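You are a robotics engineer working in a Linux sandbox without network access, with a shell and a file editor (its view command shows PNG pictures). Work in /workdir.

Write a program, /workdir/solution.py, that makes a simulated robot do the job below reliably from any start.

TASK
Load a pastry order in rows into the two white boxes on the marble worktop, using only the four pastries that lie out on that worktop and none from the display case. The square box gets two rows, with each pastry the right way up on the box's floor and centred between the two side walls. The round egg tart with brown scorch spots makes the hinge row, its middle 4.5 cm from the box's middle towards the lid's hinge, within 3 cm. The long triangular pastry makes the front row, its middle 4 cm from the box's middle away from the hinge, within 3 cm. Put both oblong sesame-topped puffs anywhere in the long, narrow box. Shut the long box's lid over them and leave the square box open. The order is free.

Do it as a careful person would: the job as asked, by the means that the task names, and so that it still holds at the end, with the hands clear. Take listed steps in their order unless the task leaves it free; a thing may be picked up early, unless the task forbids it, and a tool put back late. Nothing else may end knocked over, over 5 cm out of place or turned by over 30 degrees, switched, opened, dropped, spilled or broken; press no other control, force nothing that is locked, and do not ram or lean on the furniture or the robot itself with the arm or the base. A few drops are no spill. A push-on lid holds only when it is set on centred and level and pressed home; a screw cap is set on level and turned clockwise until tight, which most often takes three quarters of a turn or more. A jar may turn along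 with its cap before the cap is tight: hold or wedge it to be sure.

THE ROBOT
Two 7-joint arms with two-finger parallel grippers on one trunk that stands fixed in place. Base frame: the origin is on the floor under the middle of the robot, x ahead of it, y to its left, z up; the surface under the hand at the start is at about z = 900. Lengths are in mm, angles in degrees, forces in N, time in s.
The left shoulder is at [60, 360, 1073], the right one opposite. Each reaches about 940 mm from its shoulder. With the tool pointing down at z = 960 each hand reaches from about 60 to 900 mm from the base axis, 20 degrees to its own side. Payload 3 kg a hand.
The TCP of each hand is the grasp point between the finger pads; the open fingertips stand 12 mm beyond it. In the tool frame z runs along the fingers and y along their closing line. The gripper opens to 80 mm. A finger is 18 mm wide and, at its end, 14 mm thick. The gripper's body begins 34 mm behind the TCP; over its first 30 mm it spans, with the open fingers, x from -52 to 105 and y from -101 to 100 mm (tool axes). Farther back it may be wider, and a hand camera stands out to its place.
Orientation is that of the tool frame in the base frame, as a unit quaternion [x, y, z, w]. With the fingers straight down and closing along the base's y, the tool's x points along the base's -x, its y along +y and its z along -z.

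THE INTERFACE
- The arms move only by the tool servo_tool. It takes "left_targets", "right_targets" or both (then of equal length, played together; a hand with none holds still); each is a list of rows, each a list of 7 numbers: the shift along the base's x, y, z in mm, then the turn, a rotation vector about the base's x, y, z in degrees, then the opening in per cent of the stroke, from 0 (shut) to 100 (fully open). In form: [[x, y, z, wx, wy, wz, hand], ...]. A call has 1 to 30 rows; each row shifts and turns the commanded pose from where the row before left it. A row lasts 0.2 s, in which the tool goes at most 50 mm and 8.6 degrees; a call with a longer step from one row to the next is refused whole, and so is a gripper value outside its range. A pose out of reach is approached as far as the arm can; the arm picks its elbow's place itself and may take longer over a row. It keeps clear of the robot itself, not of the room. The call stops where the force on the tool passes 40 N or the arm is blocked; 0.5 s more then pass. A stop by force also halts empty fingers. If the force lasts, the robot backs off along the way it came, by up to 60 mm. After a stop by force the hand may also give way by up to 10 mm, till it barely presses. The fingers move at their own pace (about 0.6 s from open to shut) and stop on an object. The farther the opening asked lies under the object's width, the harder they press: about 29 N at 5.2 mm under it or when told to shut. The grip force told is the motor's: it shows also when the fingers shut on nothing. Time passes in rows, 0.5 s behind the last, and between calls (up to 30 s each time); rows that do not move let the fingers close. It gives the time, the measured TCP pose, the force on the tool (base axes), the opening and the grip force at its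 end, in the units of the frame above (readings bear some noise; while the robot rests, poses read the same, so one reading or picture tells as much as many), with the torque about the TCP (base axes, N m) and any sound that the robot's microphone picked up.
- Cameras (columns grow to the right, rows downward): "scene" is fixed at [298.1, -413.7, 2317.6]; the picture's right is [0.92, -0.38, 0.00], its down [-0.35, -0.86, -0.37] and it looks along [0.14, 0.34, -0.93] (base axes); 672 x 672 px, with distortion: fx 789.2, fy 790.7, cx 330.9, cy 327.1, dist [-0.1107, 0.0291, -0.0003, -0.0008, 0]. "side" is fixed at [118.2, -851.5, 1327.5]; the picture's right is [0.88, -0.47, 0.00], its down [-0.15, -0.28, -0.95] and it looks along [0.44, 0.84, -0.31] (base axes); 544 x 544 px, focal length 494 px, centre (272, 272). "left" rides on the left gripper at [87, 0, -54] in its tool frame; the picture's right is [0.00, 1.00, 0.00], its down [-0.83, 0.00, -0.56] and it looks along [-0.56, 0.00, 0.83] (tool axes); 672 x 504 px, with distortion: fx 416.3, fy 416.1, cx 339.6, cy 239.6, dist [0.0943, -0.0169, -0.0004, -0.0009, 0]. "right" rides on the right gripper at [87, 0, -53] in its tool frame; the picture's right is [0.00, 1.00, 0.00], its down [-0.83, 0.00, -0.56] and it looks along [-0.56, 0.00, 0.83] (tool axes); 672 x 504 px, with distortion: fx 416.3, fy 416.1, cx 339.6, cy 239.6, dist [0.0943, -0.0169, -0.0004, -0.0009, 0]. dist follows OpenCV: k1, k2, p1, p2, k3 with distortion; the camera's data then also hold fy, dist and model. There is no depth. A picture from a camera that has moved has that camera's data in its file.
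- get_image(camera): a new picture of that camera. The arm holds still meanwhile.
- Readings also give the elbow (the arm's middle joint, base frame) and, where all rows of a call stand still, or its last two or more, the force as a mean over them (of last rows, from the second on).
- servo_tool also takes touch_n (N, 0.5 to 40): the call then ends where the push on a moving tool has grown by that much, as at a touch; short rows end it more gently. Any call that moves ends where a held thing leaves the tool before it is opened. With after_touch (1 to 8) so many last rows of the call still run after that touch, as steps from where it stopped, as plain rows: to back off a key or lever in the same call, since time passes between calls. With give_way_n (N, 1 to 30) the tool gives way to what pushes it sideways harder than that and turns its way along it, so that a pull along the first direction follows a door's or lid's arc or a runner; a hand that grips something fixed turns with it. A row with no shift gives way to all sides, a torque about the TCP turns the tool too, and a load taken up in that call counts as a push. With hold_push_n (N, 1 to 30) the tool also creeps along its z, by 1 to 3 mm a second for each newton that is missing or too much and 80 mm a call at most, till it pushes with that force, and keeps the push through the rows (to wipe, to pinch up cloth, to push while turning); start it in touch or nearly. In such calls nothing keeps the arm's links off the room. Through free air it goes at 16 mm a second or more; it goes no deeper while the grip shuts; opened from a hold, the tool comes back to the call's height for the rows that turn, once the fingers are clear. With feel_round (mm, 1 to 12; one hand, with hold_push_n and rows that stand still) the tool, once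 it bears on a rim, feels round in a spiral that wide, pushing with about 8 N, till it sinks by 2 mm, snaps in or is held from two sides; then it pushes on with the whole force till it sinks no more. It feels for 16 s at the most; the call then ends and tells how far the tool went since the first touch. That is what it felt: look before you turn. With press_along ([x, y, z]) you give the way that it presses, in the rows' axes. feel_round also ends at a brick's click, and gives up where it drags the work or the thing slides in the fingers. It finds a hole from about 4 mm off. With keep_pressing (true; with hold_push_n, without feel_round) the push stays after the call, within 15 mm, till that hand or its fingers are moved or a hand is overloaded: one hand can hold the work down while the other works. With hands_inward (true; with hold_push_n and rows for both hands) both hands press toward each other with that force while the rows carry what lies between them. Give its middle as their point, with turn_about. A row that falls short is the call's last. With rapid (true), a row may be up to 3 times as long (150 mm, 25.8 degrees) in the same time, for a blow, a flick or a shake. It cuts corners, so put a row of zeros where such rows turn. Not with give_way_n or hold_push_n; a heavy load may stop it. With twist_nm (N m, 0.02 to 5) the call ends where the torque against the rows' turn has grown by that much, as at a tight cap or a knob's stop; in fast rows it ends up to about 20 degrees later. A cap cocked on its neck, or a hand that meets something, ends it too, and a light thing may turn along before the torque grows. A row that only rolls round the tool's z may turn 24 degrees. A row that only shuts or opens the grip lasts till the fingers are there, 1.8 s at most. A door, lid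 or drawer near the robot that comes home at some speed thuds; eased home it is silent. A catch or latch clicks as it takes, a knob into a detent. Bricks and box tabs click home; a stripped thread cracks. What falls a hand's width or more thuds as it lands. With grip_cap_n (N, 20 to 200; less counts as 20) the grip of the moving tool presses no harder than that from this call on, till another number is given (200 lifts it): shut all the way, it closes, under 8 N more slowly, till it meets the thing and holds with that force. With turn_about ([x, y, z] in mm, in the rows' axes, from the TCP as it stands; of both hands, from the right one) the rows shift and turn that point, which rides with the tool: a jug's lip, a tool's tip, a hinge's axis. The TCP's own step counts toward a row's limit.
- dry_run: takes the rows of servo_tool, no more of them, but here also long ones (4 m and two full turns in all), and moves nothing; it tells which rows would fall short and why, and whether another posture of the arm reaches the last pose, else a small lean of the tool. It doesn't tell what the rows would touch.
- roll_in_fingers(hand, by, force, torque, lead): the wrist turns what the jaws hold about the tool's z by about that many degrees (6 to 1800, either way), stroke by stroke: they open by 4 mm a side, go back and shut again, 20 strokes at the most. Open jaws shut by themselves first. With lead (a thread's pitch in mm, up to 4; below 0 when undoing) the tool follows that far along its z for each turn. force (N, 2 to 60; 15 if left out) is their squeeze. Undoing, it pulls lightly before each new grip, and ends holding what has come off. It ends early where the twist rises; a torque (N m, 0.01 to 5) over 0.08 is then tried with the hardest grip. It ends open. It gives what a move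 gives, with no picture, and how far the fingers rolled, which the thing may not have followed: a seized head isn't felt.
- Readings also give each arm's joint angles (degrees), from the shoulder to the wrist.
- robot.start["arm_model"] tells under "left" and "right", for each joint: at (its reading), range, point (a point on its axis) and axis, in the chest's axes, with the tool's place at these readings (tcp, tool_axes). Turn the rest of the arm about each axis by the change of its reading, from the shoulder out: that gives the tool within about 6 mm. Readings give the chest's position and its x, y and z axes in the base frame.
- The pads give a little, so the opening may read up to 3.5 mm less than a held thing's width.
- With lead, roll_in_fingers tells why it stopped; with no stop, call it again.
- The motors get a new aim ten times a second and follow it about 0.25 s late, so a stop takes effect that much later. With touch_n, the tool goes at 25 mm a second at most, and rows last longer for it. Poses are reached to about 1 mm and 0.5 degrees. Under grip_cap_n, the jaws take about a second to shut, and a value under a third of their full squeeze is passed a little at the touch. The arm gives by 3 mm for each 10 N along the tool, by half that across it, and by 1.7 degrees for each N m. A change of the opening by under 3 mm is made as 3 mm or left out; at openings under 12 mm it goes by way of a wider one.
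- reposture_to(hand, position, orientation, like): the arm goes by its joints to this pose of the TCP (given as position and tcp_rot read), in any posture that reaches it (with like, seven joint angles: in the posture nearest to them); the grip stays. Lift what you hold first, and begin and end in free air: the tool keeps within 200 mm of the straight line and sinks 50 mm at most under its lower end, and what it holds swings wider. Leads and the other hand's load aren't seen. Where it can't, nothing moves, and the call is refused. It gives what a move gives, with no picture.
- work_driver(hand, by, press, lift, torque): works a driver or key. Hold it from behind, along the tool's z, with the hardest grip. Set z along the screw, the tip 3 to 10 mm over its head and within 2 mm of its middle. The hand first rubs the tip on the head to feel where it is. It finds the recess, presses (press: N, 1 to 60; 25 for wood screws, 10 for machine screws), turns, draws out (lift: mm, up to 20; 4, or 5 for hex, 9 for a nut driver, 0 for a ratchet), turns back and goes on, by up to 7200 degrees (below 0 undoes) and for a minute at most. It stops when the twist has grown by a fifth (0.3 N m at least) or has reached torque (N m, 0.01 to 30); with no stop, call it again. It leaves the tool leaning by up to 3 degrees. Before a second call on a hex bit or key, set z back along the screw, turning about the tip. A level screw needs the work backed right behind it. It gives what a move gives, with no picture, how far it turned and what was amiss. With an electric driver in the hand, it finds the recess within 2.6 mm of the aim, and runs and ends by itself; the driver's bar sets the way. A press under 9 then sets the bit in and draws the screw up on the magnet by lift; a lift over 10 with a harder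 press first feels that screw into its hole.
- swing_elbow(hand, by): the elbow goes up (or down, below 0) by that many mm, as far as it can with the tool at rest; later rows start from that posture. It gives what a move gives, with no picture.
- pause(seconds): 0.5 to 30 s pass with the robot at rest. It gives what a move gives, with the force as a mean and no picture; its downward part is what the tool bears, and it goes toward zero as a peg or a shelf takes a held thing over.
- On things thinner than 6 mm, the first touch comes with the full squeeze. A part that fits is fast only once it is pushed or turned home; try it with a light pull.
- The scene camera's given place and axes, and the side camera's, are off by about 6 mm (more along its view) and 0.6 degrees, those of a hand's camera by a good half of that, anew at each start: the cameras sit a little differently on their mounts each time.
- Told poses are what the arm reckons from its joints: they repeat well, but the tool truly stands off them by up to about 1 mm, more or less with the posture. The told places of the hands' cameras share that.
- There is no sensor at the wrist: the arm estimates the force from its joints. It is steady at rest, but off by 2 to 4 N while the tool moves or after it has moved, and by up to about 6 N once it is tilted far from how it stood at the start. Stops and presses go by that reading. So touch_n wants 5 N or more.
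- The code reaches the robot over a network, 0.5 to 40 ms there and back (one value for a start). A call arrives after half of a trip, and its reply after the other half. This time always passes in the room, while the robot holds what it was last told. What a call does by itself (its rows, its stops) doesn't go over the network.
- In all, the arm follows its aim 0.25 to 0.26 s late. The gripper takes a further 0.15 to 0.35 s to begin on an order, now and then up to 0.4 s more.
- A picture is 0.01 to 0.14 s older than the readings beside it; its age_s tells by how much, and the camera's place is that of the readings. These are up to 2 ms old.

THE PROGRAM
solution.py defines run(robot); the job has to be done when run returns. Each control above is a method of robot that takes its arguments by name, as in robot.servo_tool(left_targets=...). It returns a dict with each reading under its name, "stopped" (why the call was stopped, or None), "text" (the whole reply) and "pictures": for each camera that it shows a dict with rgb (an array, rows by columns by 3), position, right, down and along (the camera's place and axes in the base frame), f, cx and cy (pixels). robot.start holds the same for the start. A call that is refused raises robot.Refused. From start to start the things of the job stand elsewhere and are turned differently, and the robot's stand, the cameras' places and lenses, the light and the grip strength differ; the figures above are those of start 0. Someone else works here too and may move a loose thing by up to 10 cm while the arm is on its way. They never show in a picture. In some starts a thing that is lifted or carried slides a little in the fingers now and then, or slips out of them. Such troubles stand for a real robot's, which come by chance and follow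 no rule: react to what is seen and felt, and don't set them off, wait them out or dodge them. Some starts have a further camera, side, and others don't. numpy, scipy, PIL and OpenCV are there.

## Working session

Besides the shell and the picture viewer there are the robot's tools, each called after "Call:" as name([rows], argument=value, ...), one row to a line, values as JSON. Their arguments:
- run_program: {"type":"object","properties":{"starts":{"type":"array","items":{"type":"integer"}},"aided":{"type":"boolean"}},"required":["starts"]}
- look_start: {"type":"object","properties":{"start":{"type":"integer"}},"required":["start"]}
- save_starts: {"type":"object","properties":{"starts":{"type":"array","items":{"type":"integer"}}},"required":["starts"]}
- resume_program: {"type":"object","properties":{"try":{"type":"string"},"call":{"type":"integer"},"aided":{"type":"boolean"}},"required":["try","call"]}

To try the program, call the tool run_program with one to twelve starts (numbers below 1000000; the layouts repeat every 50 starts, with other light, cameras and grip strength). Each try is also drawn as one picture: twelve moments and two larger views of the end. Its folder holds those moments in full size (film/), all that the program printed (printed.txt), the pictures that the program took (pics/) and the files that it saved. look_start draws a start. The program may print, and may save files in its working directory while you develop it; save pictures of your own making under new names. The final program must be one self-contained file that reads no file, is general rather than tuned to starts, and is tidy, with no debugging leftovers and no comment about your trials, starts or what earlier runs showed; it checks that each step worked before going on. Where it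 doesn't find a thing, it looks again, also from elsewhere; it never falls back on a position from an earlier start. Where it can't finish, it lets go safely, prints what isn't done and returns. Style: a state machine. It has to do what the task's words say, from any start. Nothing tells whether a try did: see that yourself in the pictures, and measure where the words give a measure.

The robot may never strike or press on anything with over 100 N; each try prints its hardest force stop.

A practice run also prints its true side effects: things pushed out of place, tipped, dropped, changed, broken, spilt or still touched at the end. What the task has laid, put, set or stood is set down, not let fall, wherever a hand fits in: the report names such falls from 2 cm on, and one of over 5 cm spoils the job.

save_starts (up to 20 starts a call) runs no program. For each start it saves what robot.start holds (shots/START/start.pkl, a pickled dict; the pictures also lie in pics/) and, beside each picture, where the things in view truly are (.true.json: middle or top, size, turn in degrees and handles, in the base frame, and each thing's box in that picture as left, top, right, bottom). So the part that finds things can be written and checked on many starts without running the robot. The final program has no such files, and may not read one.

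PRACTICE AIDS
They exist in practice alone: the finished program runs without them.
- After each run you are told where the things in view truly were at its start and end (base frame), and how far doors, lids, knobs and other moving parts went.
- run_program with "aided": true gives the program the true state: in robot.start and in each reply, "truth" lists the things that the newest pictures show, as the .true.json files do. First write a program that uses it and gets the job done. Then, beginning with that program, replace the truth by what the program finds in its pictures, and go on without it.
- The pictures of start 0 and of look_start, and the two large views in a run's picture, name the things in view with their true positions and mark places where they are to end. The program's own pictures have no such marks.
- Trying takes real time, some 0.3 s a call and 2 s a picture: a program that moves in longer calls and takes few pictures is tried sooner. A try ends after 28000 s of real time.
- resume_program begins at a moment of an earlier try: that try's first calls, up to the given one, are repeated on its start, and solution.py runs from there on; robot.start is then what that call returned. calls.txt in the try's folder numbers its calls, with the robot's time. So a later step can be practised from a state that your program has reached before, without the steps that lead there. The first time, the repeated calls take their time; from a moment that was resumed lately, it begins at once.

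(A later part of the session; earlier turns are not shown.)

```bash
cd /workdir && cat src/e_arm.py src/f_plan.py
```

```text
# ---------------------------------------------------------------- arms

# A pose is (x, y, z, yaw, pitch, roll). With the last three at 0 the fingers point down and the
# camera is on the robot's side; yaw is not wrapped, so it also tells which way the wrist is wound.
OPEN, TOUCH, BRISK, GENTLE = 80.0, 7.0, 90.0, 35.0
CAMERA, GAZE = np.array([87.0, 0.0, -54.0]), np.array([-0.56, 0.0, 0.83])
# Blocks as (x0, x1, y0, y1, z0, z1) in the tool frame, mirrored in y; the fingers' y counts from the pad.
FINGER_BLOCKS = np.array([(-9, 9, 0, 15, -7, 11), (-10, 10, 4, 21, -16, -6), (-10, 10, 10, 26, -36, -15)], float)
HAND_BLOCKS = np.array([(-17, 17, -102, 102, -60, -34), (-23, 23, -102, 102, -108, -55), (-52, 0, -17, 17, -84, -44),
                        (-44, 44, -30, 30, -160, -108)], float)
HAND_RODS = (((93, 0, -63), (92, 0, -63), 20), ((20, 0, -96), (85, 0, -68), 8), ((0, 0, -140), (0, 0, -260), 46))


def tool_axes(poses):
    poses = np.asarray(poses, float)
    return spin(UP, poses[..., 3]) @ np.diag([-1.0, 1, -1]) @ spin((0, 1, 0), poses[..., 4]) @ spin((1, 0, 0), poses[..., 5])


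def shifted(pose, shift):
    return pose + np.r_[shift, 0, 0, 0]


def at_height(pose, z):
    return np.r_[pose[:2], z, pose[3:]]


def between(poses, step, turn):
    """The poses, with more put in so that none is more than a step or a turn from the next."""
    dense = [poses[0]]
    for a, b in zip(poses, poses[1:]):
        count = max(1, math.ceil(max(norm((b - a)[:3]) / step, abs(b - a)[3:].sum() / turn)))
        dense += list(np.linspace(a, b, count + 1)[1:])
    return np.array(dense)


def rod_distance(points, a, b):
    offset, rod = points - a, b - a
    share = np.clip((offset * rod).sum(-1) / (rod * rod).sum(-1), 0, 1)
    return norm(offset - share[..., None] * rod)


def eased(stopped):
    """Whether a move was stopped because the grip eased; only a look tells whether the load has gone."""
    return "left the tool" in (stopped or "")


class Arm:
    """One arm: its kinematics and bulk, its moves and its camera."""

    def __init__(self, robot, hand):
        self.robot, self.hand, self.side = robot, hand, 1 if hand == "left" else -1
        model, chest = robot.start["arm_model"][hand], np.array(robot.start["chest axes"])
        origin = np.array(robot.start["chest position"])
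        self.rest, self.limits = np.array(model["at"]), np.array(model["range"])
        self.pivots, self.axles = np.array(model["point"]) @ chest + origin, np.array(model["axis"]) @ chest
        self.axles /= norm(self.axles)[:, None]
        self.rest_tcp = np.array(model["tcp"]) @ chest + origin
        self.rest_axes = Rotation.from_matrix((np.array(model["tool_axes"]) @ chest).T).as_matrix()
        self.shoulder = self.pivots[0]
        self.rods = HAND_RODS + (((0, 0, -130), (0, 64 * self.side, -130), 32),)
        self.mount = np.zeros((2, 3))
        self.note(robot.start)
        self.aim, self.asked = self.pose, min(self.gap, OPEN)

    def winding(self, pose):
        """By how many half turns the pose has the wrist wound from the middle of its range."""
        return (pose[3] - bearing(pose[:3] - self.shoulder) - self.side * self.limits[6].mean()) / 180

    def wound(self, pose):
        """The pose with its yaw taken into the range that the wrist can turn through."""
        return pose - np.array([0, 0, 0, 360, 0, 0]) * round(self.winding(pose) / 2)

    def lookout(self, angle, from_behind=False):
        """A pose high over the worktop, so many degrees outward from straight ahead of the shoulder."""
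        radius, rise, turn, pitch = (640, 430, 180, 20) if from_behind else (410, 460, 0, 13)
        spot = self.shoulder + radius * heading(self.side * angle)
        return self.wound(np.r_[spot[:2], TABLE + rise, self.side * angle + turn, pitch, 0])

    def chain(self, joints):
        turn, shift = np.tile(np.eye(3), (len(joints), 1, 1)), np.zeros((len(joints), 3))
        pivots, axles = [], []
        for j, (pivot, axle) in enumerate(zip(self.pivots, self.axles)):
            pivots.append(turn @ pivot + shift)
            axles.append(turn @ axle)
            turn = turn @ spin(axle, joints[:, j] - self.rest[j])
            shift = pivots[-1] - turn @ pivot
        return turn @ self.rest_tcp + shift, turn @ self.rest_axes, np.stack(pivots, 1), np.stack(axles, 1)

    def solve(self, poses):
        """Joint angles with the elbow up for each pose, and whether they reach it with room to spare."""
        out = poses[:, :3] - self.shoulder
        azimuth, goal = np.degrees(np.arctan2(out[:, 1], out[:, 0])), tool_axes(poses)
        joints = np.tile([0.0, 20, 0, 95, 0, 100, 0], (len(poses), 1))
        joints[:, 0], joints[:, 6] = -self.side * azimuth, self.side * (poses[:, 3] - azimuth)
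        for _ in range(14):
            tcp, axes, pivots, axles = self.chain(joints)
            error = np.hstack([(poses[:, :3] - tcp) / 300, np.cross(axes, goal, axis=1).sum(2) / 2])
            effect = np.dstack([np.cross(axles, tcp[:, None] - pivots) / 300, axles])
            effect[:, 2] = 0
            step = (effect @ np.linalg.solve(effect.transpose(0, 2, 1) @ effect + 1e-3 * np.eye(6), error[..., None]))[..., 0]
            joints += np.degrees(step / np.maximum(1, abs(step).max(1, keepdims=True) / 0.5))
        spare = np.minimum(joints - self.limits[:, 0], self.limits[:, 1] - joints).min(1)
        return joints, (norm(error) < 0.003) & (spare > 4) & (joints[:, 3] > 40)

    def clearance(self, poses, gap, obstacles, load=None):
        """Least distance of the hand, wrist, forearm and load from the obstacle points, for each pose."""
        joints, reached = self.solve(poses)
        _, axes, pivots, axles = self.chain(joints)
        blocks = np.vstack([FINGER_BLOCKS + np.array([0, 0, 1, 1, 0, 0]) * gap / 2, HAND_BLOCKS]).astype(np.float32)
        corners = np.array([[(x, side * y, z) for side in (-1, 1) for x, y, z in itertools.product(*block.reshape(3, 2))]
                            for block in blocks])
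        room = np.full(len(poses), -99.0)
        for i in np.flatnonzero(reached):
            tcp, up = poses[i, :3], axes[i, 2]
            points = obstacles - tcp
            points = (points[(points[:, 2] > -60) & (norm(points[:, :2]) < 150 + np.maximum(points[:, 2], 0))] @ axes[i]).astype(np.float32)
            tips, *others = tcp[2] - TABLE + np.r_[(corners @ up).min(1), np.dot(HAND_RODS[0][0], up) - HAND_RODS[0][2]]
            least = min(4 * tips + 10, *others)  # The fingertips alone may skim the worktop.
            if len(points):
                x, y, z = points[:, :1], abs(points[:, 1:2]), points[:, 2:]
                over = [np.maximum(blocks[:, 2 * k] - v, v - blocks[:, 2 * k + 1]) for k, v in enumerate((x, y, z))]
                deepest = np.maximum.reduce(over).min()
                least = min(least, deepest if deepest < 0 else np.sqrt(sum(np.maximum(o, 0) ** 2 for o in over).min()))
                wrist, back = (pivots[i, 5] - tcp) @ axes[i], axles[i, 4] @ axes[i]
                back = back * np.sign(axles[i, 4] @ (pivots[i, 3] - pivots[i, 5]))
                aside = self.side * np.cross(wrist, UP) / norm(wrist[:2])
                rods = self.rods + (() if points[:, 2].min() > -110 else (
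                    (wrist * UP, wrist, 52), (wrist, wrist + 80 * aside, 59),
                    (wrist + 88 * aside, wrist + 80 * aside + 150 * back, 48),
                    (wrist + 45 * aside + 180 * back, wrist + 300 * back, 62)))
                for a, b, radius in rods:
                    least = min(least, rod_distance(points, np.float32(a), np.float32(b)).min() - radius)
                if load is not None:
                    least = min(least, load.distance(points))
            room[i] = min(least, 30)
        return room

    def note(self, reply):
        self.gap, self.squeeze = reply[self.hand + "_finger_gap"], reply[self.hand + "_grasp_force"]
        self.support = reply[self.hand + "_ft_force"][2]
        self.tcp = np.array(reply[self.hand + "_position"], float)
        self.axes = Rotation.from_quat(reply[self.hand + "_tcp_rot"]).as_matrix()
        yaw, pitch, roll = Rotation.from_matrix(self.axes @ np.diag([-1.0, 1, -1])).as_euler("ZYX", degrees=True)
        about = bearing(self.tcp - self.shoulder) + self.side * reply[self.hand + "_joint angles"][6]
        self.pose = np.r_[self.tcp, about + wrap(yaw - about), pitch, -roll]

    def servo(self, rows, **options):
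        rows = [[*map(float, row), float(self.asked / OPEN * 100)] for row in rows]
        reply = self.robot.servo_tool(**{self.hand + "_targets": rows}, **options)
        self.note(reply)
        return reply["stopped"]

    def follow(self, goal, speed, touch=None):
        """Go straight to a pose. Gives the reason if a force stopped the hand on the way."""
        for _ in range(8):
            poses = between([self.aim, goal], speed * 0.2, min(8.0, speed / 15))
            axes = Rotation.from_matrix(tool_axes(poses))
            rows = np.hstack([np.diff(poses[:, :3], axis=0), (axes[1:] * axes[:-1].inv()).as_rotvec(degrees=True)])
            calls = (self.servo(rows[i:i + 30], **({"touch_n": touch} if touch else {})) for i in range(0, len(rows), 30))
            stopped = next(filter(None, calls), None)
            off = self.pose - goal
            self.aim = self.pose if stopped or norm(off[:3]) > 2 or norm(off[3:]) > 1.5 else goal
            if not eased(stopped):
                break
        return stopped

    def go(self, goal, speed):
        stopped = self.follow(goal, speed)
        if not stopped and self.aim is not goal:
            stopped = self.follow(goal, speed / 2)
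        if stopped or norm(self.pose - goal) > 6:
            raise Trouble(f"the {self.hand} hand did not get there: {stopped or 'out of reach'}")

    def lower(self, goal, speed, touch=TOUCH):
        """Go to a pose, stopping at a touch. Tells whether the hand got there."""
        self.follow(goal, speed, touch)
        return norm(self.tcp - goal[:3]) < 4

    def wedge(self, gap):
        """Rise, set the jaws to a gap and ease them down the pastry's sides. Tells whether they got back down.

        This presses soft food much less than closing the jaws on it does.
        """
        z = self.aim[2]
        self.go(shifted(self.aim, 27 * UP), GENTLE)
        self.jaws(gap)
        self.asked += 1.0  # Too small a change to move the jaws; it keeps them from clamping once they touch.
        free = self.support
        for _ in range(25):
            if self.tcp[2] < z + 0.8 or self.aim[2] < z - 3 or self.support - free > 15:
                break
            self.step_down(min(2.5, self.tcp[2] - z))
        self.wait(0.5)
        return self.tcp[2] < z + 3.5

    def bear_down(self, force, depth):
        """Go down in tiny steps till the fingertips bear on something with a force. Tells whether they do."""
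        readings = []
        for _ in range(round(depth / 0.7)):
            self.step_down(0.7)
            readings.append(self.support)
            if self.support - np.percentile(readings, 40) > force:
                self.wait(0.6)
                if self.support - np.percentile(readings, 40) > force:
                    return True
        return False

    def step_down(self, step):
        stopped = self.servo([(0, 0, -step, 0, 0, 0)])
        self.aim = self.pose if stopped else shifted(self.aim, -step * UP)

    def swing(self, *poses):
        """Go through poses in free air by the joints, which keeps the elbow up."""
        for pose, joints in zip(poses, self.solve(np.array(poses))[0]):
            for _ in range(4):
                reply = self.robot.reposture_to(hand=self.hand, position=pose[:3].tolist(), like=joints.tolist(),
                                                orientation=Rotation.from_matrix(tool_axes(pose)).as_quat().tolist())
                self.note(reply)
                if not eased(reply["stopped"]):
                    break
            self.aim = self.pose
            if norm(self.pose - pose) > 15:
                raise Trouble(f"the {self.hand} arm was held up")
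        self.wait(0.6)
        self.aim = self.pose

    def jaws(self, gap, settle=1.0):
        if gap != self.asked:
            self.asked = gap
            self.servo([np.zeros(6)])
            self.wait(settle)

    def wait(self, seconds):
        self.note(self.robot.pause(seconds=seconds))

    def pinch(self):
        """The force between the jaws, as a mean of the noisy readings."""
        total = self.squeeze
        for _ in range(4):
            self.wait(0.5)
            total += self.squeeze
        return total / 5

    def holds(self):
        return self.squeeze > 0.9 or self.pinch() > 0.33

    def look(self):
        picture = self.robot.get_image(camera=self.hand)["pictures"][self.hand]
        return View(picture, self.tcp, self.axes, self.gap, self.mount)

    def pan(self, poses):
        """Views from poses high over the worktop; the hand then goes back to rest."""
        views = []
        for pose in poses:
            self.swing(pose)
            views.append(self.look())
        self.swing(self.lookout(45))
        return views


# ---------------------------------------------------------------- the worktop

class Load:
    """A pastry in the hand: its pose in the tool frame, and the pattern that it showed when gripped."""

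    BLURS = (9.0, 2.5)

    def __init__(self, shape, foot, yaw, view):
        self.shape = shape
        self.origin, self.axes = (foot - view.tcp) @ view.axes, view.axes.T @ spin(UP, yaw)
        self.seat, self.level = self.origin, self.axes[:, 2]
        pixels = np.argwhere((cv2.dilate(view.baked, disc(14)) & cv2.erode(view.free, disc(12)))[::8, ::8])[:, ::-1] * 8
        if len(pixels) < 50:
            raise Trouble(f"the {shape.name} does not show between the fingers")
        points = (view.eye - foot + view.rays(pixels)[:, None] * np.arange(25, 170)[:, None]) @ spin(UP, yaw)
        distances = np.maximum(shape.distance(points), 0)
        near = distances.min(1) < 8
        self.points = points[near, distances[near].argmin(1)]
        self.pattern = {blur: sample(view.detail(blur), pixels[near]) for blur in self.BLURS}

    @property
    def steady(self):
        """Whether the pastry has neither tilted nor sunk much since it was gripped."""
        return self.level @ self.axes[:, 2] > math.cos(math.radians(14)) and (self.seat - self.origin) @ self.level < 9

    def distance(self, points):
        return self.shape.distance((points - self.origin) @ self.axes).min()

    def track(self, view, top):
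        """Follow the pastry's slide and tilt between the fingers. Tells whether it is still seen there."""
        details = {blur: view.detail(blur) for blur in self.BLURS}
        shown = np.flatnonzero(~top.hides((self.points @ self.axes.T + self.origin) @ view.axes.T + view.tcp - 4 * UP, view.eye))

        def moved(changes):
            turns = spin((0, 1, 0), changes[:, 3]) @ spin(UP, changes[:, 4])
< truncated lines 296-422 >
... ends[:, :3]) / 12).min(1)
            return arm.clearance(poses, arm.gap, obstacles, load) >= np.minimum(needed, 16)

        def cheapest(poses, reach, toll):
            poses = np.vstack([ends, poses])
            tree = KDTree(poses * [1, 1, 1, 1.5, 1.5, 1.5])
            legs = tree.sparse_distance_matrix(tree, reach, output_type="coo_matrix")
            risks = self.risk(poses[:, :3]) if load else np.ones(len(poses))
            legs.data = (legs.data + toll) * (risks[legs.row] + risks[legs.col])
            return poses[cheapest_path(legs.tocsr(), lambda a, b: clear(between(poses[[a, b]], 18, 8)[1:]).all())]

        path = cheapest(np.zeros((0, 6)), np.inf, 1)
        for pitch, spread in ((90, 0), (55, 0), (55, 40))[bool(load):]:
            if len(path) == 0:
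                poses = lattice(start, goal, pitch, spread)
                path = cheapest(poses[clear(poses)], 2 * pitch + 5, 5)
        if len(path) == 0:
            raise Trouble(f"no free way for the {arm.hand} hand")
        return cheapest(path[1:-1], np.inf, 60)

    def risk(self, points):
        """How bad it would be to lose a pastry at each of the points."""
        return (points[:, 2] - TABLE) / 200 + 3 * ~self.supports(points, 0) + sum(0.3 * box.covers(points, 30) for box in self.boxes)

    def viewpoint(self, arms, points, distances, views, lowest):
        """The arm and pose that best show the points, from another side than the given views do."""
        middle, obstacles, options = points.mean(0), self.obstacles(), []
        for arm in arms:
            poses = np.array([(0, 0, 0, yaw, pitch, 0) for yaw in range(0, 360, 30) for pitch in (-15, 5, 25)], float)
            poses = np.array([arm.wound(shifted(pose, middle - tool_axes(pose) @ (CAMERA + GAZE * distance)))
                              for pose in poses for distance in distances])
            for pose in poses[(arm.clearance(poses, OPEN, obstacles) > 25) & (poses[:, 2] > lowest)]:
                axes = tool_axes(pose)
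                eye = pose[:3] + axes @ CAMERA
                fresh = min([norm(axes @ GAZE - view.frame[2]) for view in views] + [0.6])
                effort = norm(pose - arm.aim) / 4000 + norm(eye - middle) / 1000
                options.append((fresh - self.hides(points, eye).mean() - effort, arm, pose))
        if not options:
            raise Trouble("no place to look from")
        return max(options, key=lambda option: option[0])[1:]


# ---------------------------------------------------------------- plans

class Means(Enum):
    LIFT = auto()
    PUSH = auto()
    DRAG = auto()


@dataclass(frozen=True)
class Grip:
    """Where the fingers go in a pastry's frame, their openings, and the heights, turns and leans that will do."""
    means: Means
    x: float
    y: float
    heights: tuple
    wide: float
    release: float
    snug: float = 0
    holding: float = 0
    turns: tuple = (0, 180)
    rolls: tuple = (0,)

    @cached_property
    def holds(self):
        """(cost, (pitch, roll)), the surest hold first."""
        return sorted((abs(pitch) / 6 + abs(roll), (pitch, roll)) for pitch in PITCHES for roll in self.rolls)

    def pose(self, place, z, turn, hold):
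        return np.r_[placed(np.array([[self.x, self.y, 0]]), place)[0, :2], z, place[2] + turn, hold]

    def run_up(self, place):
        """How the fingers travel before a push meets the pastry."""
        return 6.0 * heading(place[2] + self.turns[0]) * (self.means is Means.PUSH)


def pushing(shape, way, gap=34):
    """The grip in which the sides of both fingers touch a pastry to push it that way."""
    faces = np.array([(9, side * (gap / 2 + y), 0) for side in (-1, 1) for y in (0, 12)]) @ spin(UP, -way)
    back = next(d for d in range(120, 0, -1) if shape.beyond((faces - d * heading(way))[:, :2]).min() < 0)
    return Grip(Means.PUSH, *(-back * heading(way))[:2], (22, 27), gap, gap, turns=(way, way + 180))


PITCHES = (0, -5, -9, -13, -18, -25, -33, 8, 16, 25, 33, 42, 52)
ROLLS, ALL_ROUND = (0, -5, 5, -10, 10), tuple(range(0, 360, 15))
LIFTS = {SESAME: Grip(Means.LIFT, 0, 0, (20, 23), wide=52, release=52, snug=47, holding=41.6, rolls=ROLLS),
         TART: Grip(Means.LIFT, 0, 0, (21, 24), wide=80, release=77, snug=73, holding=65.3, turns=ALL_ROUND),
         TRIANGLE: Grip(Means.LIFT, -3, 0, (14, 16), wide=80, release=77, snug=75, holding=64.8, rolls=ROLLS[:3])}
PUSHES = {SESAME: [pushing(SESAME, way) for way in (90, -90)] + [pushing(SESAME, way, 20) for way in (0, 180)],
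          TART: [pushing(TART, way) for way in range(0, 360, 45)],
          TRIANGLE: [pushing(TRIANGLE, way) for way in (90, -90)]}
DRAGS = {SESAME: Grip(Means.DRAG, 0, 0, (44,), wide=20, release=20),
         TART: Grip(Means.DRAG, 0, 0, (40,), wide=24, release=24, turns=ALL_ROUND),
         TRIANGLE: Grip(Means.DRAG, 0, -8, (44,), wide=16, release=16, turns=ALL_ROUND)}


def way_out(pose, boxed=False):
    """The poses by which a hand rises from a pastry; it looks from the last of them."""
    return np.array([pose, shifted(pose, 30 * UP), shifted(pose, 30 * UP + (55 * UP if boxed else -40 * tool_axes(pose)[:, 2]))])


def tightness(room):
    return np.where(room < 0.5, np.inf, np.maximum(9 - room, 0) ** 2 / 8)


@dataclass
class Stand:
    """A hand's pose at a pastry that lies at a place."""
    cost: float
    arm: Arm
    hold: tuple
    pose: np.ndarray
    place: np.ndarray


@dataclass
class Move:
    """A pastry's move, into its box (boxed) or to another place; the cost includes the moves that must follow."""
    cost: float
    pastry: Pastry
    grip: Grip
    pick: Stand
    put: Stand
    boxed: bool

    def place_under(self, pose):
        """The place over which the pastry is while the hand has this pose."""
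        return self.pick.place + (pose - self.pick.pose)[[0, 1, 3]]


class Planner:
    """Finds the next move for one pastry."""

    def __init__(self, top, arms, pastry):
        self.top, self.arms, self.pastry, self.shape = top, arms, pastry, pastry.shape
        self.grip, self.obstacles = LIFTS[pastry.shape], top.obstacles(pastry)

    @cached_property
    def targets(self):
        """Free places in its box at which the pastry may be set down, each with a cost."""
        if self.shape is SESAME:
            box, options = self.top.long, [(side * x, 0, 90, abs(x - 37) / 4) for side in (-1, 1) for x in (37, 40, 33)]
        elif self.shape is TART:
            box, options = self.top.square, [(x, y, 90, abs(x) / 2 + (45 - y) / 3) for x in (0, -8, 8) for y in (45, 40, 35)]
        else:
            box, options = self.top.square, [(0, -21, turn, 0) for turn in (0, 180)]
        places = [(np.r_[box.at(x, y)[:2], box.place[2] + turn], cost) for x, y, turn, cost in options]
        return [(place, cost) for place, cost in places if self.elbow_room(place) > 0]

    def stand(self, arm, grip, hold, places, gap, boxed=False, near=None):
        """The cheapest way to stand at any of the places with this hold, or None."""
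        turns = [turn for turn in grip.turns if not boxed or abs(wrap(turn, 180)) < 20]
        heights = grip.heights[0] + np.arange(0, 10, 3) if boxed else grip.heights
        options = [(cost + (z - heights[0]) / 2, arm.wound(grip.pose(place, floor_at(place, self.top.boxes) + z, turn, hold)), place)
                   for (place, cost), turn, z in itertools.product(places, turns, heights)]
        if near is not None:
            options = [min(options, key=lambda option: norm(option[1] - near))]
        costs, poses, places = map(np.array, zip(*options))
        if norm(poses[:, :2] - arm.shoulder[:2]).min() > 880:
            return None
        room = arm.clearance(poses, gap, self.obstacles)
        costs = costs + np.array([arm.winding(pose) for pose in poses]) ** 4 + (30 - room) / 40
        best, limit = None, np.inf
        for i in np.argsort(costs + tightness(room)):
            if costs[i] + tightness(room[i]) >= limit:
                break
            way = way_out(poses[i], boxed)
            cost = costs[i] + tightness(arm.clearance(between(way, 14, 10), gap, self.obstacles).min())
            if cost < limit and not boxed:
                cost += self.blindness(way[0 if grip.means is Means.LIFT else 1], places[i])
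            if cost < limit:
                best, limit = Stand(cost, arm, hold, poses[i], places[i]), cost
        return best

    def blindness(self, pose, place):
        """The cost of the boxes hiding the pastry's near half from the hand's camera."""
        skin, eye = placed(self.shape.skin, place), pose[:3] + tool_axes(pose) @ CAMERA
        hidden = self.top.hides(skin[np.argsort(norm(skin - eye))[:len(skin) // 2]], eye).mean()
        return 20 * hidden ** 2 if hidden < 0.5 else np.inf

    def pick(self, arm, grip, hold, near=None):
        place = self.pastry.place - grip.run_up(self.pastry.place)
        return self.stand(arm, grip, hold, [(place, 0)], grip.wide, near=near)

    def put(self, arm, hold):
        return self.stand(arm, self.grip, hold, self.targets, self.grip.release, boxed=True)

    def cheapest(self, grip, stand, spread):
        """What stand(arm, hold) gives for the holds that cost at most a spread more than each arm's best."""
        found = []
        for arm in self.arms:
            limit = np.inf
            for cost, hold in grip.holds:
                cost += 2 * self.pastry.failures[arm, hold]
                if cost < limit and (option := stand(arm, hold)):
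                    option.cost += cost
                    limit = min(limit, option.cost + spread)
                    found.append(option)
        return sorted(found, key=lambda option: option.cost)

    @cached_property
    def puts(self):
        return self.cheapest(self.grip, self.put, 4) if self.targets else []

    def direct(self):
        """The move that brings the pastry into its box in one go, or None."""
        best, limit = None, np.inf
        for put in self.puts:
            if put.cost < limit and (pick := self.pick(put.arm, self.grip, put.hold)) and pick.cost + put.cost < limit:
                limit = pick.cost + put.cost
                best = Move(limit, self.pastry, self.grip, pick, put, True)
        return best

    def slide(self, grip, pick, place, margin):
        """The move that slides the pastry straight to a place, or None if something is in the way."""
        turn = pick.pose[3] - pick.place[2]
        start, end = (grip.pose(p, pick.pose[2], turn, pick.hold) for p in (self.pastry.place, place))
        room = pick.arm.clearance(between([start, *way_out(end)], 12, 6), grip.release, self.obstacles).min()
        gaps = [self.elbow_room(p) for p in np.linspace(self.pastry.place, place, 12)]
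        if room > 0.5 and min(gaps) > min(gaps[0] - 1, margin):
            put = Stand(tightness(room) + 3 * (grip.means is Means.DRAG), pick.arm, pick.hold, end, place)
            return Move(pick.cost + put.cost, self.pastry, grip, pick, put, False)
        return None

    def elbow_room(self, place):
        low = self.obstacles[self.obstacles[:, 2] < TABLE + 40]
        return self.shape.beyond(((low - np.r_[place[:2], 0]) @ spin(UP, place[2]))[:, :2]).min()

    def landing(self, move, load):
        """The poses that take the carried pastry down to the nearest roomy spot; none if there is no such spot."""
        arm, options = move.pick.arm, []
        for far, way in [(0, 0), *itertools.product((30, 60, 90, 130), range(0, 360, 30))]:
            over = shifted(arm.aim, far * heading(way))
            place = move.place_under(over)
            room, floor = self.elbow_room(place), floor_at(place, self.top.boxes)
            if room > 7 and self.top.supports(place, 20):
                down = at_height(over, move.pick.pose[2] + floor - floor_at(move.pick.place, self.top.boxes))
                cost = far + 3 * max(25 - room, 0) + 15 * (floor - TABLE)
                options += [(cost, [shifted(arm.aim, 40 * UP), shifted(over, 40 * UP), down]),
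                            (cost + 60, [over, down])] if far else [(cost, [down])]
        for _, poses in sorted(options, key=lambda option: option[0]):
            if arm.clearance(between([arm.aim, *poses], 14, 10)[1:], self.grip.release, self.obstacles, load).min() > 0.5:
                return poses
        return []

    def nudge(self, spot):
        """The move that pushes the pastry, which lies in its box, up to a spot; or None."""
        place = self.pastry.place
        grip = max(PUSHES[self.shape], key=lambda g: g.run_up(place) @ (spot - self.pastry.foot))
        picks = self.cheapest(grip, lambda arm, hold: self.pick(arm, grip, hold), 1)
        goal = np.r_[spot[:2], place[2] + wrap(self.top.square.place[2] - place[2], 180) * (self.shape is TRIANGLE)]
        return next(filter(None, (self.slide(grip, pick, goal, -3) for pick in picks)), None)

    def staging(self):
        """A move to a place on the worktop from where the pastry can go into its box, or None."""
        start = self.pastry.place
        puts = [put for arm in self.arms for put in [p for p in self.puts if p.arm is arm][:4]]
        grips = [self.grip, *PUSHES[self.shape], DRAGS[self.shape]]
        picks = [(grip, pick) for grip in grips
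                 for pick in self.cheapest(grip, lambda arm, hold, g=grip: self.pick(arm, g, hold), 1)[:3]]
        steps = [(far / 40 + abs(turn) / 20, far * heading(start[2] + way) + turn * UP)
                 for far in (25, 45, 70, 100, 130, 170, 220, 280) for way in range(0, 360, 15)
                 for turn in ((0,) if self.shape is TART else (0, -20, 20, -45, 45, 90))]
        best, limit = None, np.inf
        for cost, step in sorted(steps, key=lambda s: s[0]) if puts and picks else ():
            place = start + step
            if cost + min(p.cost for p in puts) + min(p.cost for _, p in picks) >= limit:
                break
            if not self.top.supports(place, 20) or self.elbow_room(place) < 12:
                continue
            onward = [(put, self.stand(put.arm, self.grip, put.hold, [(place, 0)], self.grip.wide + 10)) for put in puts]
            cost += min((put.cost + 3 * pick.cost for put, pick in onward if pick), default=np.inf)
            for grip, pick in picks:
                if cost + pick.cost >= limit:
                    continue
                if grip.means is Means.LIFT:
                    put = self.stand(pick.arm, grip, pick.hold, [(place, 0)], grip.release)
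                    move = put and Move(pick.cost + put.cost, self.pastry, grip, pick, put, False)
                else:
                    ahead = grip.means is Means.DRAG or abs(wrap(bearing(step) - bearing(grip.run_up(start)))) < 16
                    move = ahead and step[2] == 0 and self.slide(grip, pick, place, 4)
                if move and cost + move.cost < limit:
                    move.cost += cost
                    best, limit = move, move.cost
        return best
```

```bash
cd /workdir && cat src/g_job.py
```

```text
def plan_stroke(arms, box, tips, slack, alongs, obstacles):
    """An arm and the poses in which its fingertips, side by side along the hinge, pass points in a box's frame."""
    options = []
    for arm, along, turn, lean in itertools.product(arms, alongs, (90, -90), (0, -15, 15, 30)):
        first = arm.wound(np.r_[box.at(along, 0), box.place[2] + turn, lean * turn / 90, 0])
        poses = np.array([np.r_[tip, first[3:]] for tip in placed(np.add(tips, [along, 0, 0]), box.place)])
        cost = tightness((arm.clearance(poses, STROKE_GAP, obstacles) + slack).min()) + abs(along) / 20 + abs(lean) / 10
        options.append((cost + arm.winding(first) ** 2 + norm(first[:3] - arm.shoulder) / 500, arm, poses))
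    cost, arm, poses = min(options, key=lambda option: option[0])
    if cost == np.inf:
        raise Trouble(f"no room for a hand at the {box.name}")
    return arm, poses


def plan_shutting(top, arms):
    """The stroke that sweeps the long box's lid down from behind."""
    box = top.long
    sweep = [(box.lid, 16, 45), (box.lid, 16, 0)] + [(angle, 1.5, 0) for angle in np.linspace(box.lid, 0, 11)]
    tips = [box.hinge + np.array([0, -LID_LEVER, off]) @ spin((1, 0, 0), angle) + [0, 8, 10 + rise] for angle, off, rise in sweep]
    return plan_stroke(arms, box, tips, [-4] * (len(tips) - 2) + [8, 8], (0, -25, 25, -55, 55), top.obstacles(box))


def plan_drawing(top, arms):
    """The stroke that draws the square box forward by the inside of its front wall."""
    tips = [(0, y - top.square.half_depth, z) for y, z in ((20, 110), (20, 50), (11 - DRAW, 50), (20 - DRAW, 50))]
    return plan_stroke(arms, top.square, tips, [0, 0, 12, 12], (0,), top.obstacles())


# ---------------------------------------------------------------- the job

ORDER = (SESAME, SESAME, TRIANGLE, TART)
ROWS = {TART: 45.0, TRIANGLE: -42.0}
LID_LEVER, LID_SHUT, DRAW, STROKE_GAP = 88.0, 4, 33.0, 34.0
EASY, AWKWARD = 16, 24


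class State(Enum):
    SURVEY = auto()
    MEASURE = auto()
    CHOOSE = auto()
    MAKE_ROOM = auto()
    APPROACH = auto()
    GRIP = auto()
    SLIDE = auto()
    CARRY = auto()
    SET_DOWN = auto()
    PUT_BACK = auto()
    RELEASE = auto()
    LOCATE = auto()
    SHUT = auto()
    CHECK = auto()
    RECOVER = auto()
    FINISH = auto()
    END = auto()


PATIENCE = {State.SURVEY: 5, State.CHOOSE: 40, State.CHECK: 4, State.RECOVER: 8}


class Job:
    """The state machine. Each state is a method that does one step, checks it and names the next state."""

    def __init__(self, robot):
        self.robot, self.top = robot, Worktop()
        self.arms = [Arm(robot, hand) for hand in HANDS]
        self.views, self.trail, self.visits = [], [], Counter()
        self.move = self.load = self.failed = None
        self.box_in_doubt = False

    def run(self):
        state = State.SURVEY
        while state is not State.END:
            self.visits[state] += 1
            if self.visits[state] > PATIENCE.get(state, math.inf):
                state = State.FINISH
            try:
                state = getattr(self, state.name.lower())()
            except (Trouble, ValueError, self.robot.Refused) as trouble:
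                print(f"{state.name}: {trouble}")
                self.failed, state = state, State.END if state is State.FINISH else State.RECOVER

    # ------------------------------------------------------------ moving

    def park(self, arm):
        if norm(arm.aim - arm.lookout(45)) > 20:
            if self.top.pastries:
                self.travel(arm, arm.lookout(45), alone=False)
            else:
                arm.swing(arm.lookout(45))

    def travel(self, arm, goal, alone=True):
        for other in self.arms:
            if alone and other is not arm:
                self.park(other)
        arm.swing(*between(self.top.route(arm, arm.aim, goal, self.top.obstacles()), 150, 90)[1:])

    def carrying_stops(self):
        """The poses at which a lifted pastry is looked at on its way; one comes just short of each box wall."""
        move = self.move
        start, goal = way_out(move.pick.pose)[2], way_out(move.put.pose, move.boxed)[2]
        way = between(self.top.route(move.pick.arm, start, goal, self.top.obstacles(move.pastry), self.load), 170, 90)
        stops = [shifted(move.pick.pose, 16 * UP), start]
        for leg in zip(way, way[1:]):
            poses = between(leg, 8, 90)
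            near = np.any([box.covers(poses[:, :3], 55) for box in self.top.boxes], axis=0)
            stops += [pose for pose in poses[:-1][near[1:] > near[:-1]] if norm(pose - leg[0]) > 30] + [leg[1]]
        return stops

    def bring(self, pose):
        """Take the held pastry to a pose: exactly straight when low, and by the joints in free air."""
        arm = self.move.pick.arm
        if min(arm.aim[2], pose[2]) < TABLE + 65:
            arm.go(pose, GENTLE * 1.5)
        else:
            arm.swing(pose)

    def stroke(self, arm, poses, touch):
        """Pass the fingertips through poses, easing into the last, and rise. Tells whether nothing stopped them."""
        self.travel(arm, poses[0])
        arm.jaws(STROKE_GAP)
        stopped = any(arm.follow(pose, speed, touch) for pose, speed in zip(poses[1:], [GENTLE] * (len(poses) - 2) + [8]))
        arm.go(shifted(arm.aim, 50 * UP), BRISK)
        return not stopped

    def withdraw(self):
        """Set down what is held right where the hand is, and take both hands up out of the way."""
        if self.load:
            arm, self.load = self.move.pick.arm, None
            with suppress(self.robot.Refused):
                arm.lower(at_height(arm.aim, self.move.pick.pose[2] + FLOOR), GENTLE)
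                arm.jaws(self.move.grip.release)
            self.move.pastry.expect(np.r_[arm.tcp[:2], self.move.pastry.place[2]])
        for arm in self.arms:
            with suppress(Trouble, self.robot.Refused):
                if arm.tcp[2] < TABLE + 65:
                    arm.jaws(min(arm.asked + 10, OPEN))
                    arm.follow(way_out(arm.aim)[2], GENTLE, 2 * TOUCH)
                self.park(arm)

    def setback(self, state):
        """Note that the move failed, so that the next plan prefers another hold."""
        self.move.pastry.failures[self.move.pick.arm, self.move.pick.hold] += 1
        return state

    # ------------------------------------------------------------ looking

    def inspect(self, points, distances, views, lowest=TABLE):
        arm, pose = self.top.viewpoint(self.arms, points, distances, views, lowest)
        self.travel(arm, pose)
        arm.jaws(OPEN)
        return arm.look()

    def go_round(self, box, distances, lowest=TABLE):
        views = []
        for _ in range(3):
            views.append(self.inspect(placed(box.wire(0, 15)[0], box.place), distances, views, lowest))
        return views

    def measure_box(self, box, distances, lowest=TABLE):
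        """Update a box's place from new views all round it. Gives the views."""
        views = self.go_round(box, distances, lowest)
        place, rating = box.fit(views, box.place, self.top.others(box))
        if rating < 0.35:
            place, rating = box.search(views, box.place - 250, box.place + 250, self.top.others(box))
        if rating < 0.25:
            raise Trouble(f"the {box.name} is not in sight")
        self.top.move_box(box, place)
        return views

    def confirm_box(self, box, view, least=0.24):
        """Refine a box's place from one close view. Tells whether it stands about where it was thought to."""
        place, rating = box.fit([view], box.place, self.top.others(box), blurs=(2.0, 0.8), pull=0.003)
        if rating > 0.24:
            self.top.move_box(box, place)
        return rating > least

    def sight(self, pastry, view, within, least=0.35):
        """Update the pastry's place from a view. Tells whether it was there to be seen."""
        others = [p.place for p in self.top.pastries if p is not pastry]
        fits = [(*s.fit(form, pastry.place, within), s.weight, form)
                for s in silhouettes(view, self.top.boxes) for form in (pastry.shape, pastry.shape.upturned)]
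        fits = [fit for fit in fits if fit[1] > (least if fit[3] is pastry.form else 0.6)
                and all(math.dist(fit[0][:2], other[:2]) > 30 for other in others)]
        if fits:
            place, _, weight, pastry.form = max(fits, key=lambda fit: fit[1])
            pastry.see(place, weight)
        return bool(fits)

    def glimpse(self, pastry, view):
        """Whether a view that shows too little of the pastry's outline at least has it where it should be."""
        skin = pastry.skin
        shown = view.shows(view.free, skin) & ~self.top.hides(skin, view.eye)
        return (shown & view.shows(view.baked, skin)).mean() > max(0.68 * shown.mean(), 0.1)

    def take_stock(self):
        """Find the pastries and the clutter in the views; what lies under the shut lid stays as it is."""
        covered = [p for p in self.top.pastries if self.lid_is_shut() and p.shape is SESAME]
        self.top.pastries = covered + find_pastries(self.views, self.top.boxes, ORDER[len(covered):])
        self.top.chart(self.views)

    def holds_well(self, view):
        return self.move.pick.arm.holds() and self.load.track(view, self.top) and self.load.steady

    # ------------------------------------------------------------ progress

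    def box_for(self, pastry):
        return self.top.long if pastry.shape is SESAME else self.top.square

    def inside(self, pastry):
        return self.box_for(pastry).covers(pastry.foot, -15)

    def packed(self, pastry, within=None):
        if pastry.shape is SESAME:
            return self.inside(pastry)
        off = math.dist(pastry.place[:2], self.top.square.at(0, ROWS[pastry.shape])[:2])
        return off < (within or (18 if pastry.shape is TART else 11))

    def lid_is_shut(self):
        return self.top.long.lid <= LID_SHUT

    def plan(self, pastries):
        """The next move for any of some pastries of one kind, or None."""
        planners, moves = [Planner(self.top, self.arms, pastry) for pastry in pastries], []
        for planner in planners:
            if self.inside(planner.pastry) and (nudge := planner.nudge(self.top.square.at(0, ROWS[planner.shape]))):
                return nudge
        for way in (Planner.direct, Planner.staging):
            if all(move.cost > EASY for move in moves):
                moves += filter(None, map(way, planners))
        return min(moves, key=lambda move: move.cost, default=None)

    def room_would_help(self, pastries):
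        """Whether the square box can be drawn forward, and that makes an awkward or impossible move easier."""
        box, place, cost = self.top.square, self.top.square.place, self.move.cost if self.move else np.inf
        if not pastries or cost < AWKWARD or self.visits[State.MAKE_ROOM]:
            return False
        around = self.top.obstacles(box)
        around = around[~box.covers(around, 1)]
        self.top.move_box(box, box.forward(DRAW))
        move = not box.covers(around, 8).any() and self.top.supports(box.place, 60) and self.plan(pastries)
        self.top.move_box(box, place)
        return bool(move) and move.cost < cost - 6

    # ------------------------------------------------------------ states

    def survey(self):
        """Look over the whole worktop from high up with both hands' cameras."""
        views, turn = {}, 7 * (self.visits[State.SURVEY] - 1)
        for arm in self.arms:
            self.park(arm)
            arm.jaws(OPEN)
        for arm in self.arms:
            views[arm] = arm.pan([arm.lookout(angle + turn) for angle in (-35, -5, 25, 55, 80 - turn)])
            if not arm.mount.any():
                arm.mount[0] = camera_shift(views[arm][:3])
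        places = np.array([p.place[:2] for p in find_pastries(sum(views.values(), []), (), ORDER) + self.top.pastries])
        if len(places) == 0:
            raise Trouble("no pastry in sight")
        for arm in self.arms:
            poses = [arm.lookout(angle + turn, from_behind=True) for angle in (-35, -10, 15, 40, 65)]
            views[arm] += arm.pan([pose for pose in poses if norm(places - pose[:2]).min() < 300])
            arm.mount[1] += camera_turn(views[arm])
        self.views = sum(views.values(), [])
        for i, box in enumerate(self.top.boxes[:1 if self.lid_is_shut() else 2]):
            place, _ = box.search(self.views, places.min(0) - 250, places.max(0) + 350, self.top.boxes[:i])
            if place is None:
                raise Trouble(f"the {box.name} is not in sight")
            box.place = place
        self.take_stock()
        return State.MEASURE

    def measure(self):
        """Take a closer look at the open boxes, and count the pastries."""
        for box in self.top.boxes[:1 if self.lid_is_shut() else 2]:
            self.views += self.measure_box(box, (300, 380), lowest=TABLE + 250)
        self.take_stock()
        self.views = []
        return State.CHOOSE if len(self.top.pastries) == len(ORDER) or self.visits[State.SURVEY] > 2 else State.SURVEY

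    def choose(self):
        """Plan the next step: the puffs, the lid over them, the front row, and then the hinge row."""
        puffs = sum(pastry.shape is SESAME and self.packed(pastry) for pastry in self.top.pastries)
        if puffs == ORDER.count(SESAME) and not self.lid_is_shut() and self.visits[State.SHUT] < 3:
            return State.SHUT
        for shape in dict.fromkeys(ORDER):
            pastries = [p for p in self.top.pastries if p.shape is shape and not self.packed(p) and sum(p.failures.values()) < 8]
            self.move = self.plan(pastries)
            if self.room_would_help(pastries):
                return State.MAKE_ROOM
            if self.move:
                return State.APPROACH
        return State.CHECK

    def make_room(self):
        """Draw the square box forward a little, so that its lid overhangs less of what is behind it."""
        box = self.top.square
        if self.stroke(*plan_drawing(self.top, self.arms), TOUCH + 3):
            self.top.move_box(box, box.forward(DRAW))
        self.measure_box(box, (260, 320))
        return State.CHOOSE

    def approach(self):
        """Come down over the pastry in stages, each time looking whether it is where the hand is going."""
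        move, arm, stage = self.move, self.move.pick.arm, 2
        planner = Planner(self.top, self.arms, move.pastry)
        self.travel(arm, way_out(move.pick.pose)[stage])
        arm.jaws(move.grip.wide)
        for _ in range(8):
            before, view = move.pick.pose, arm.look()
            seen = self.sight(move.pastry, view, *((110, 0.35) if stage == 2 else (20, 0.22))) or self.glimpse(move.pastry, view)
            pick = seen and planner.pick(arm, move.grip, move.pick.hold, near=before)
            if not pick or norm(pick.pose - before) > (25 if stage == 2 else 8):
                arm.go(way_out(before)[2], BRISK)
                return self.setback(State.CHOOSE if seen else State.LOCATE)
            move.pick = pick
            stage -= norm(pick.pose - before) < 3 * stage
            arm.go(way_out(pick.pose)[max(stage, 1)], BRISK)
            if stage == 0:
                return State.GRIP if move.grip.means is Means.LIFT else State.SLIDE
        raise Trouble(f"the {move.pastry.shape.name} does not stay in one place")

    def grip(self):
        """Centre the pastry between the fingers, take hold of it and note how it looks there."""
        move, arm, pastry = self.move, self.move.pick.arm, self.move.pastry
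        if not arm.lower(move.pick.pose, GENTLE):
            return self.setback(State.RELEASE)
        arm.jaws(move.grip.snug)
        seated = arm.wedge(move.grip.holding + pastry.oversize)
        if not seated or arm.pinch() < 0.6:
            pastry.oversize = np.clip(pastry.oversize + (-2 if seated else 1), -6, 3)
            return self.setback(State.RELEASE)
        across = heading(arm.pose[3] + 90)
        foot = np.r_[pastry.place[:2], floor_at(pastry.place, self.top.boxes)]
        self.load = Load(pastry.form, foot + across * ((arm.tcp - foot) @ across), pastry.place[2], arm.look())
        self.trail = [move.pick.pose]
        return State.CARRY

    def slide(self):
        """Push the pastry along, or draw it with the fingertips resting lightly on its top."""
        move, arm = self.move, self.move.pick.arm
        if move.grip.means is Means.DRAG:
            touch, ready = 2 * TOUCH, arm.lower(shifted(move.pick.pose, 11 * UP), GENTLE) and arm.bear_down(2.5, 18)
        else:
            touch, ready = TOUCH, arm.lower(move.pick.pose, GENTLE)
        if not ready or not arm.lower(at_height(move.put.pose, arm.aim[2]), GENTLE, touch):
            return self.setback(State.RELEASE)
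        move.pastry.expect(move.put.place)
        arm.go(shifted(arm.aim, -move.grip.run_up(move.put.place)), GENTLE)
        return State.RELEASE

    def carry(self):
        """Lift the pastry and take it to over its new place, seeing on the way that it comes along."""
        move, arm = self.move, self.move.pick.arm
        for i, pose in enumerate(self.carrying_stops()):
            if i > 0:
                if not self.holds_well(arm.look()):
                    return State.PUT_BACK
                self.trail.insert(0, arm.aim)
            move.pastry.expect(move.place_under((arm.aim + pose) / 2))
            self.bring(pose)
        return State.SET_DOWN

    def set_down(self):
        """Lower the pastry in two stages, allowing for where the box stands and how the fingers hold it now."""
        move, arm, box = self.move, self.move.pick.arm, self.box_for(self.move.pastry)
        move.pastry.expect(move.put.place)
        for rise in (30, 0):
            view = arm.look()
            if not self.holds_well(view):
                return State.PUT_BACK
            # One close view may show too little of a box; it is doubted only until it has been measured anew.
            moved = rise and move.boxed and not self.confirm_box(box, view, 0.16) and not move.pastry.failures
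            pose = self.load.pose_for(move.pastry.place, floor_at(move.put.place, self.top.boxes), move.put.pose)
            self.trail.insert(0, arm.aim)
            arm.go(at_height(pose, arm.aim[2]), GENTLE)
            if moved or not arm.lower(shifted(pose, rise * UP), GENTLE):
                self.box_in_doubt = move.boxed
                return State.PUT_BACK
        return State.RELEASE

    def put_back(self):
        """Set down a pastry that cannot go on: close by if there is room, else back along the way it came."""
        move, arm = self.move, self.move.pick.arm
        planner, way = Planner(self.top, self.arms, move.pastry), []
        while arm.holds():
            if not way and len(self.trail) > 2 and not self.box_in_doubt:
                way = planner.landing(move, self.load)
            poses = way or self.trail
            pose = poses.pop(0)
            move.pastry.expect(move.place_under((arm.aim + pose) / 2))
            if not poses:
                arm.lower(shifted(pose, 3 * UP), GENTLE / 2)
                break
            self.bring(pose)
        return self.setback(State.RELEASE)

    def release(self):
        """Open the fingers and rise clear of the pastry."""
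        move, arm = self.move, self.move.pick.arm
        arm.jaws(move.grip.release)
        self.load = None
        if arm.tcp[2] < TABLE + 65:
            for pose in way_out(arm.aim, self.inside(move.pastry))[1:]:
                arm.go(pose, BRISK)
        return State.LOCATE

    def locate(self):
        """See where the pastry lies now, from up to three sides, and whether its box has stayed put."""
        pastry, box, views = self.move.pastry, self.box_for(self.move.pastry), []
        if self.box_in_doubt:
            self.box_in_doubt = False
            self.measure_box(box, (260, 320))
        for distances in ((200, 260), (300, 380), (300, 380)):
            views.append(self.inspect(pastry.skin, distances, views))
            if self.inside(pastry) and len(views) == 1 and not self.confirm_box(box, views[0]):
                self.measure_box(box, (260, 320))
            if self.sight(pastry, views[-1], 130):
                return State.CHOOSE
        return State.SURVEY

    def shut(self):
        """Sweep the long box's lid down with the fingertips, and see how far it went."""
        box, others = self.top.long, [self.top.square]
        if self.visits[State.SHUT] == 1:
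            box.lid = box.raised_lid(self.measure_box(box, (220, 280)), others)
        self.stroke(*plan_shutting(self.top, self.arms), TOUCH + 3 * self.visits[State.SHUT])
        views = self.go_round(box, (220, 280))
        angle = box.lowered_lid(views)
        box.lid = box.raised_lid(views, others) if angle is None else angle
        return State.CHOOSE

    def check(self):
        """Measure both rows in the square box once more."""
        rows = [p for p in self.top.pastries if p.shape in ROWS and self.packed(p)]
        views = self.measure_box(self.top.square, (260, 320))
        for pastry in rows:
            clearest = sorted(views, key=lambda view: self.top.hides(pastry.skin, view.eye).mean())
            if not any(self.sight(pastry, view, 60) for view in clearest):
                return State.SURVEY
        return State.FINISH if all(map(self.packed, rows)) else State.CHOOSE

    def recover(self):
        """After a fault, put back what is held, clear the hands and look at everything afresh."""
        if self.load and self.failed is not State.PUT_BACK:
            return State.PUT_BACK
        self.withdraw()
        return State.SURVEY

    def finish(self):
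        self.withdraw()
        undone = Counter(ORDER) - Counter(p.shape for p in self.top.pastries if self.packed(p, within=28))
        for shape, count in undone.items():
            print(f"Not done: {count} {shape.name} not in its place.")
        if not self.lid_is_shut():
            print("Not done: the long box's lid is not shut.")
        return State.END


def run(robot):
    Job(robot).run()
```

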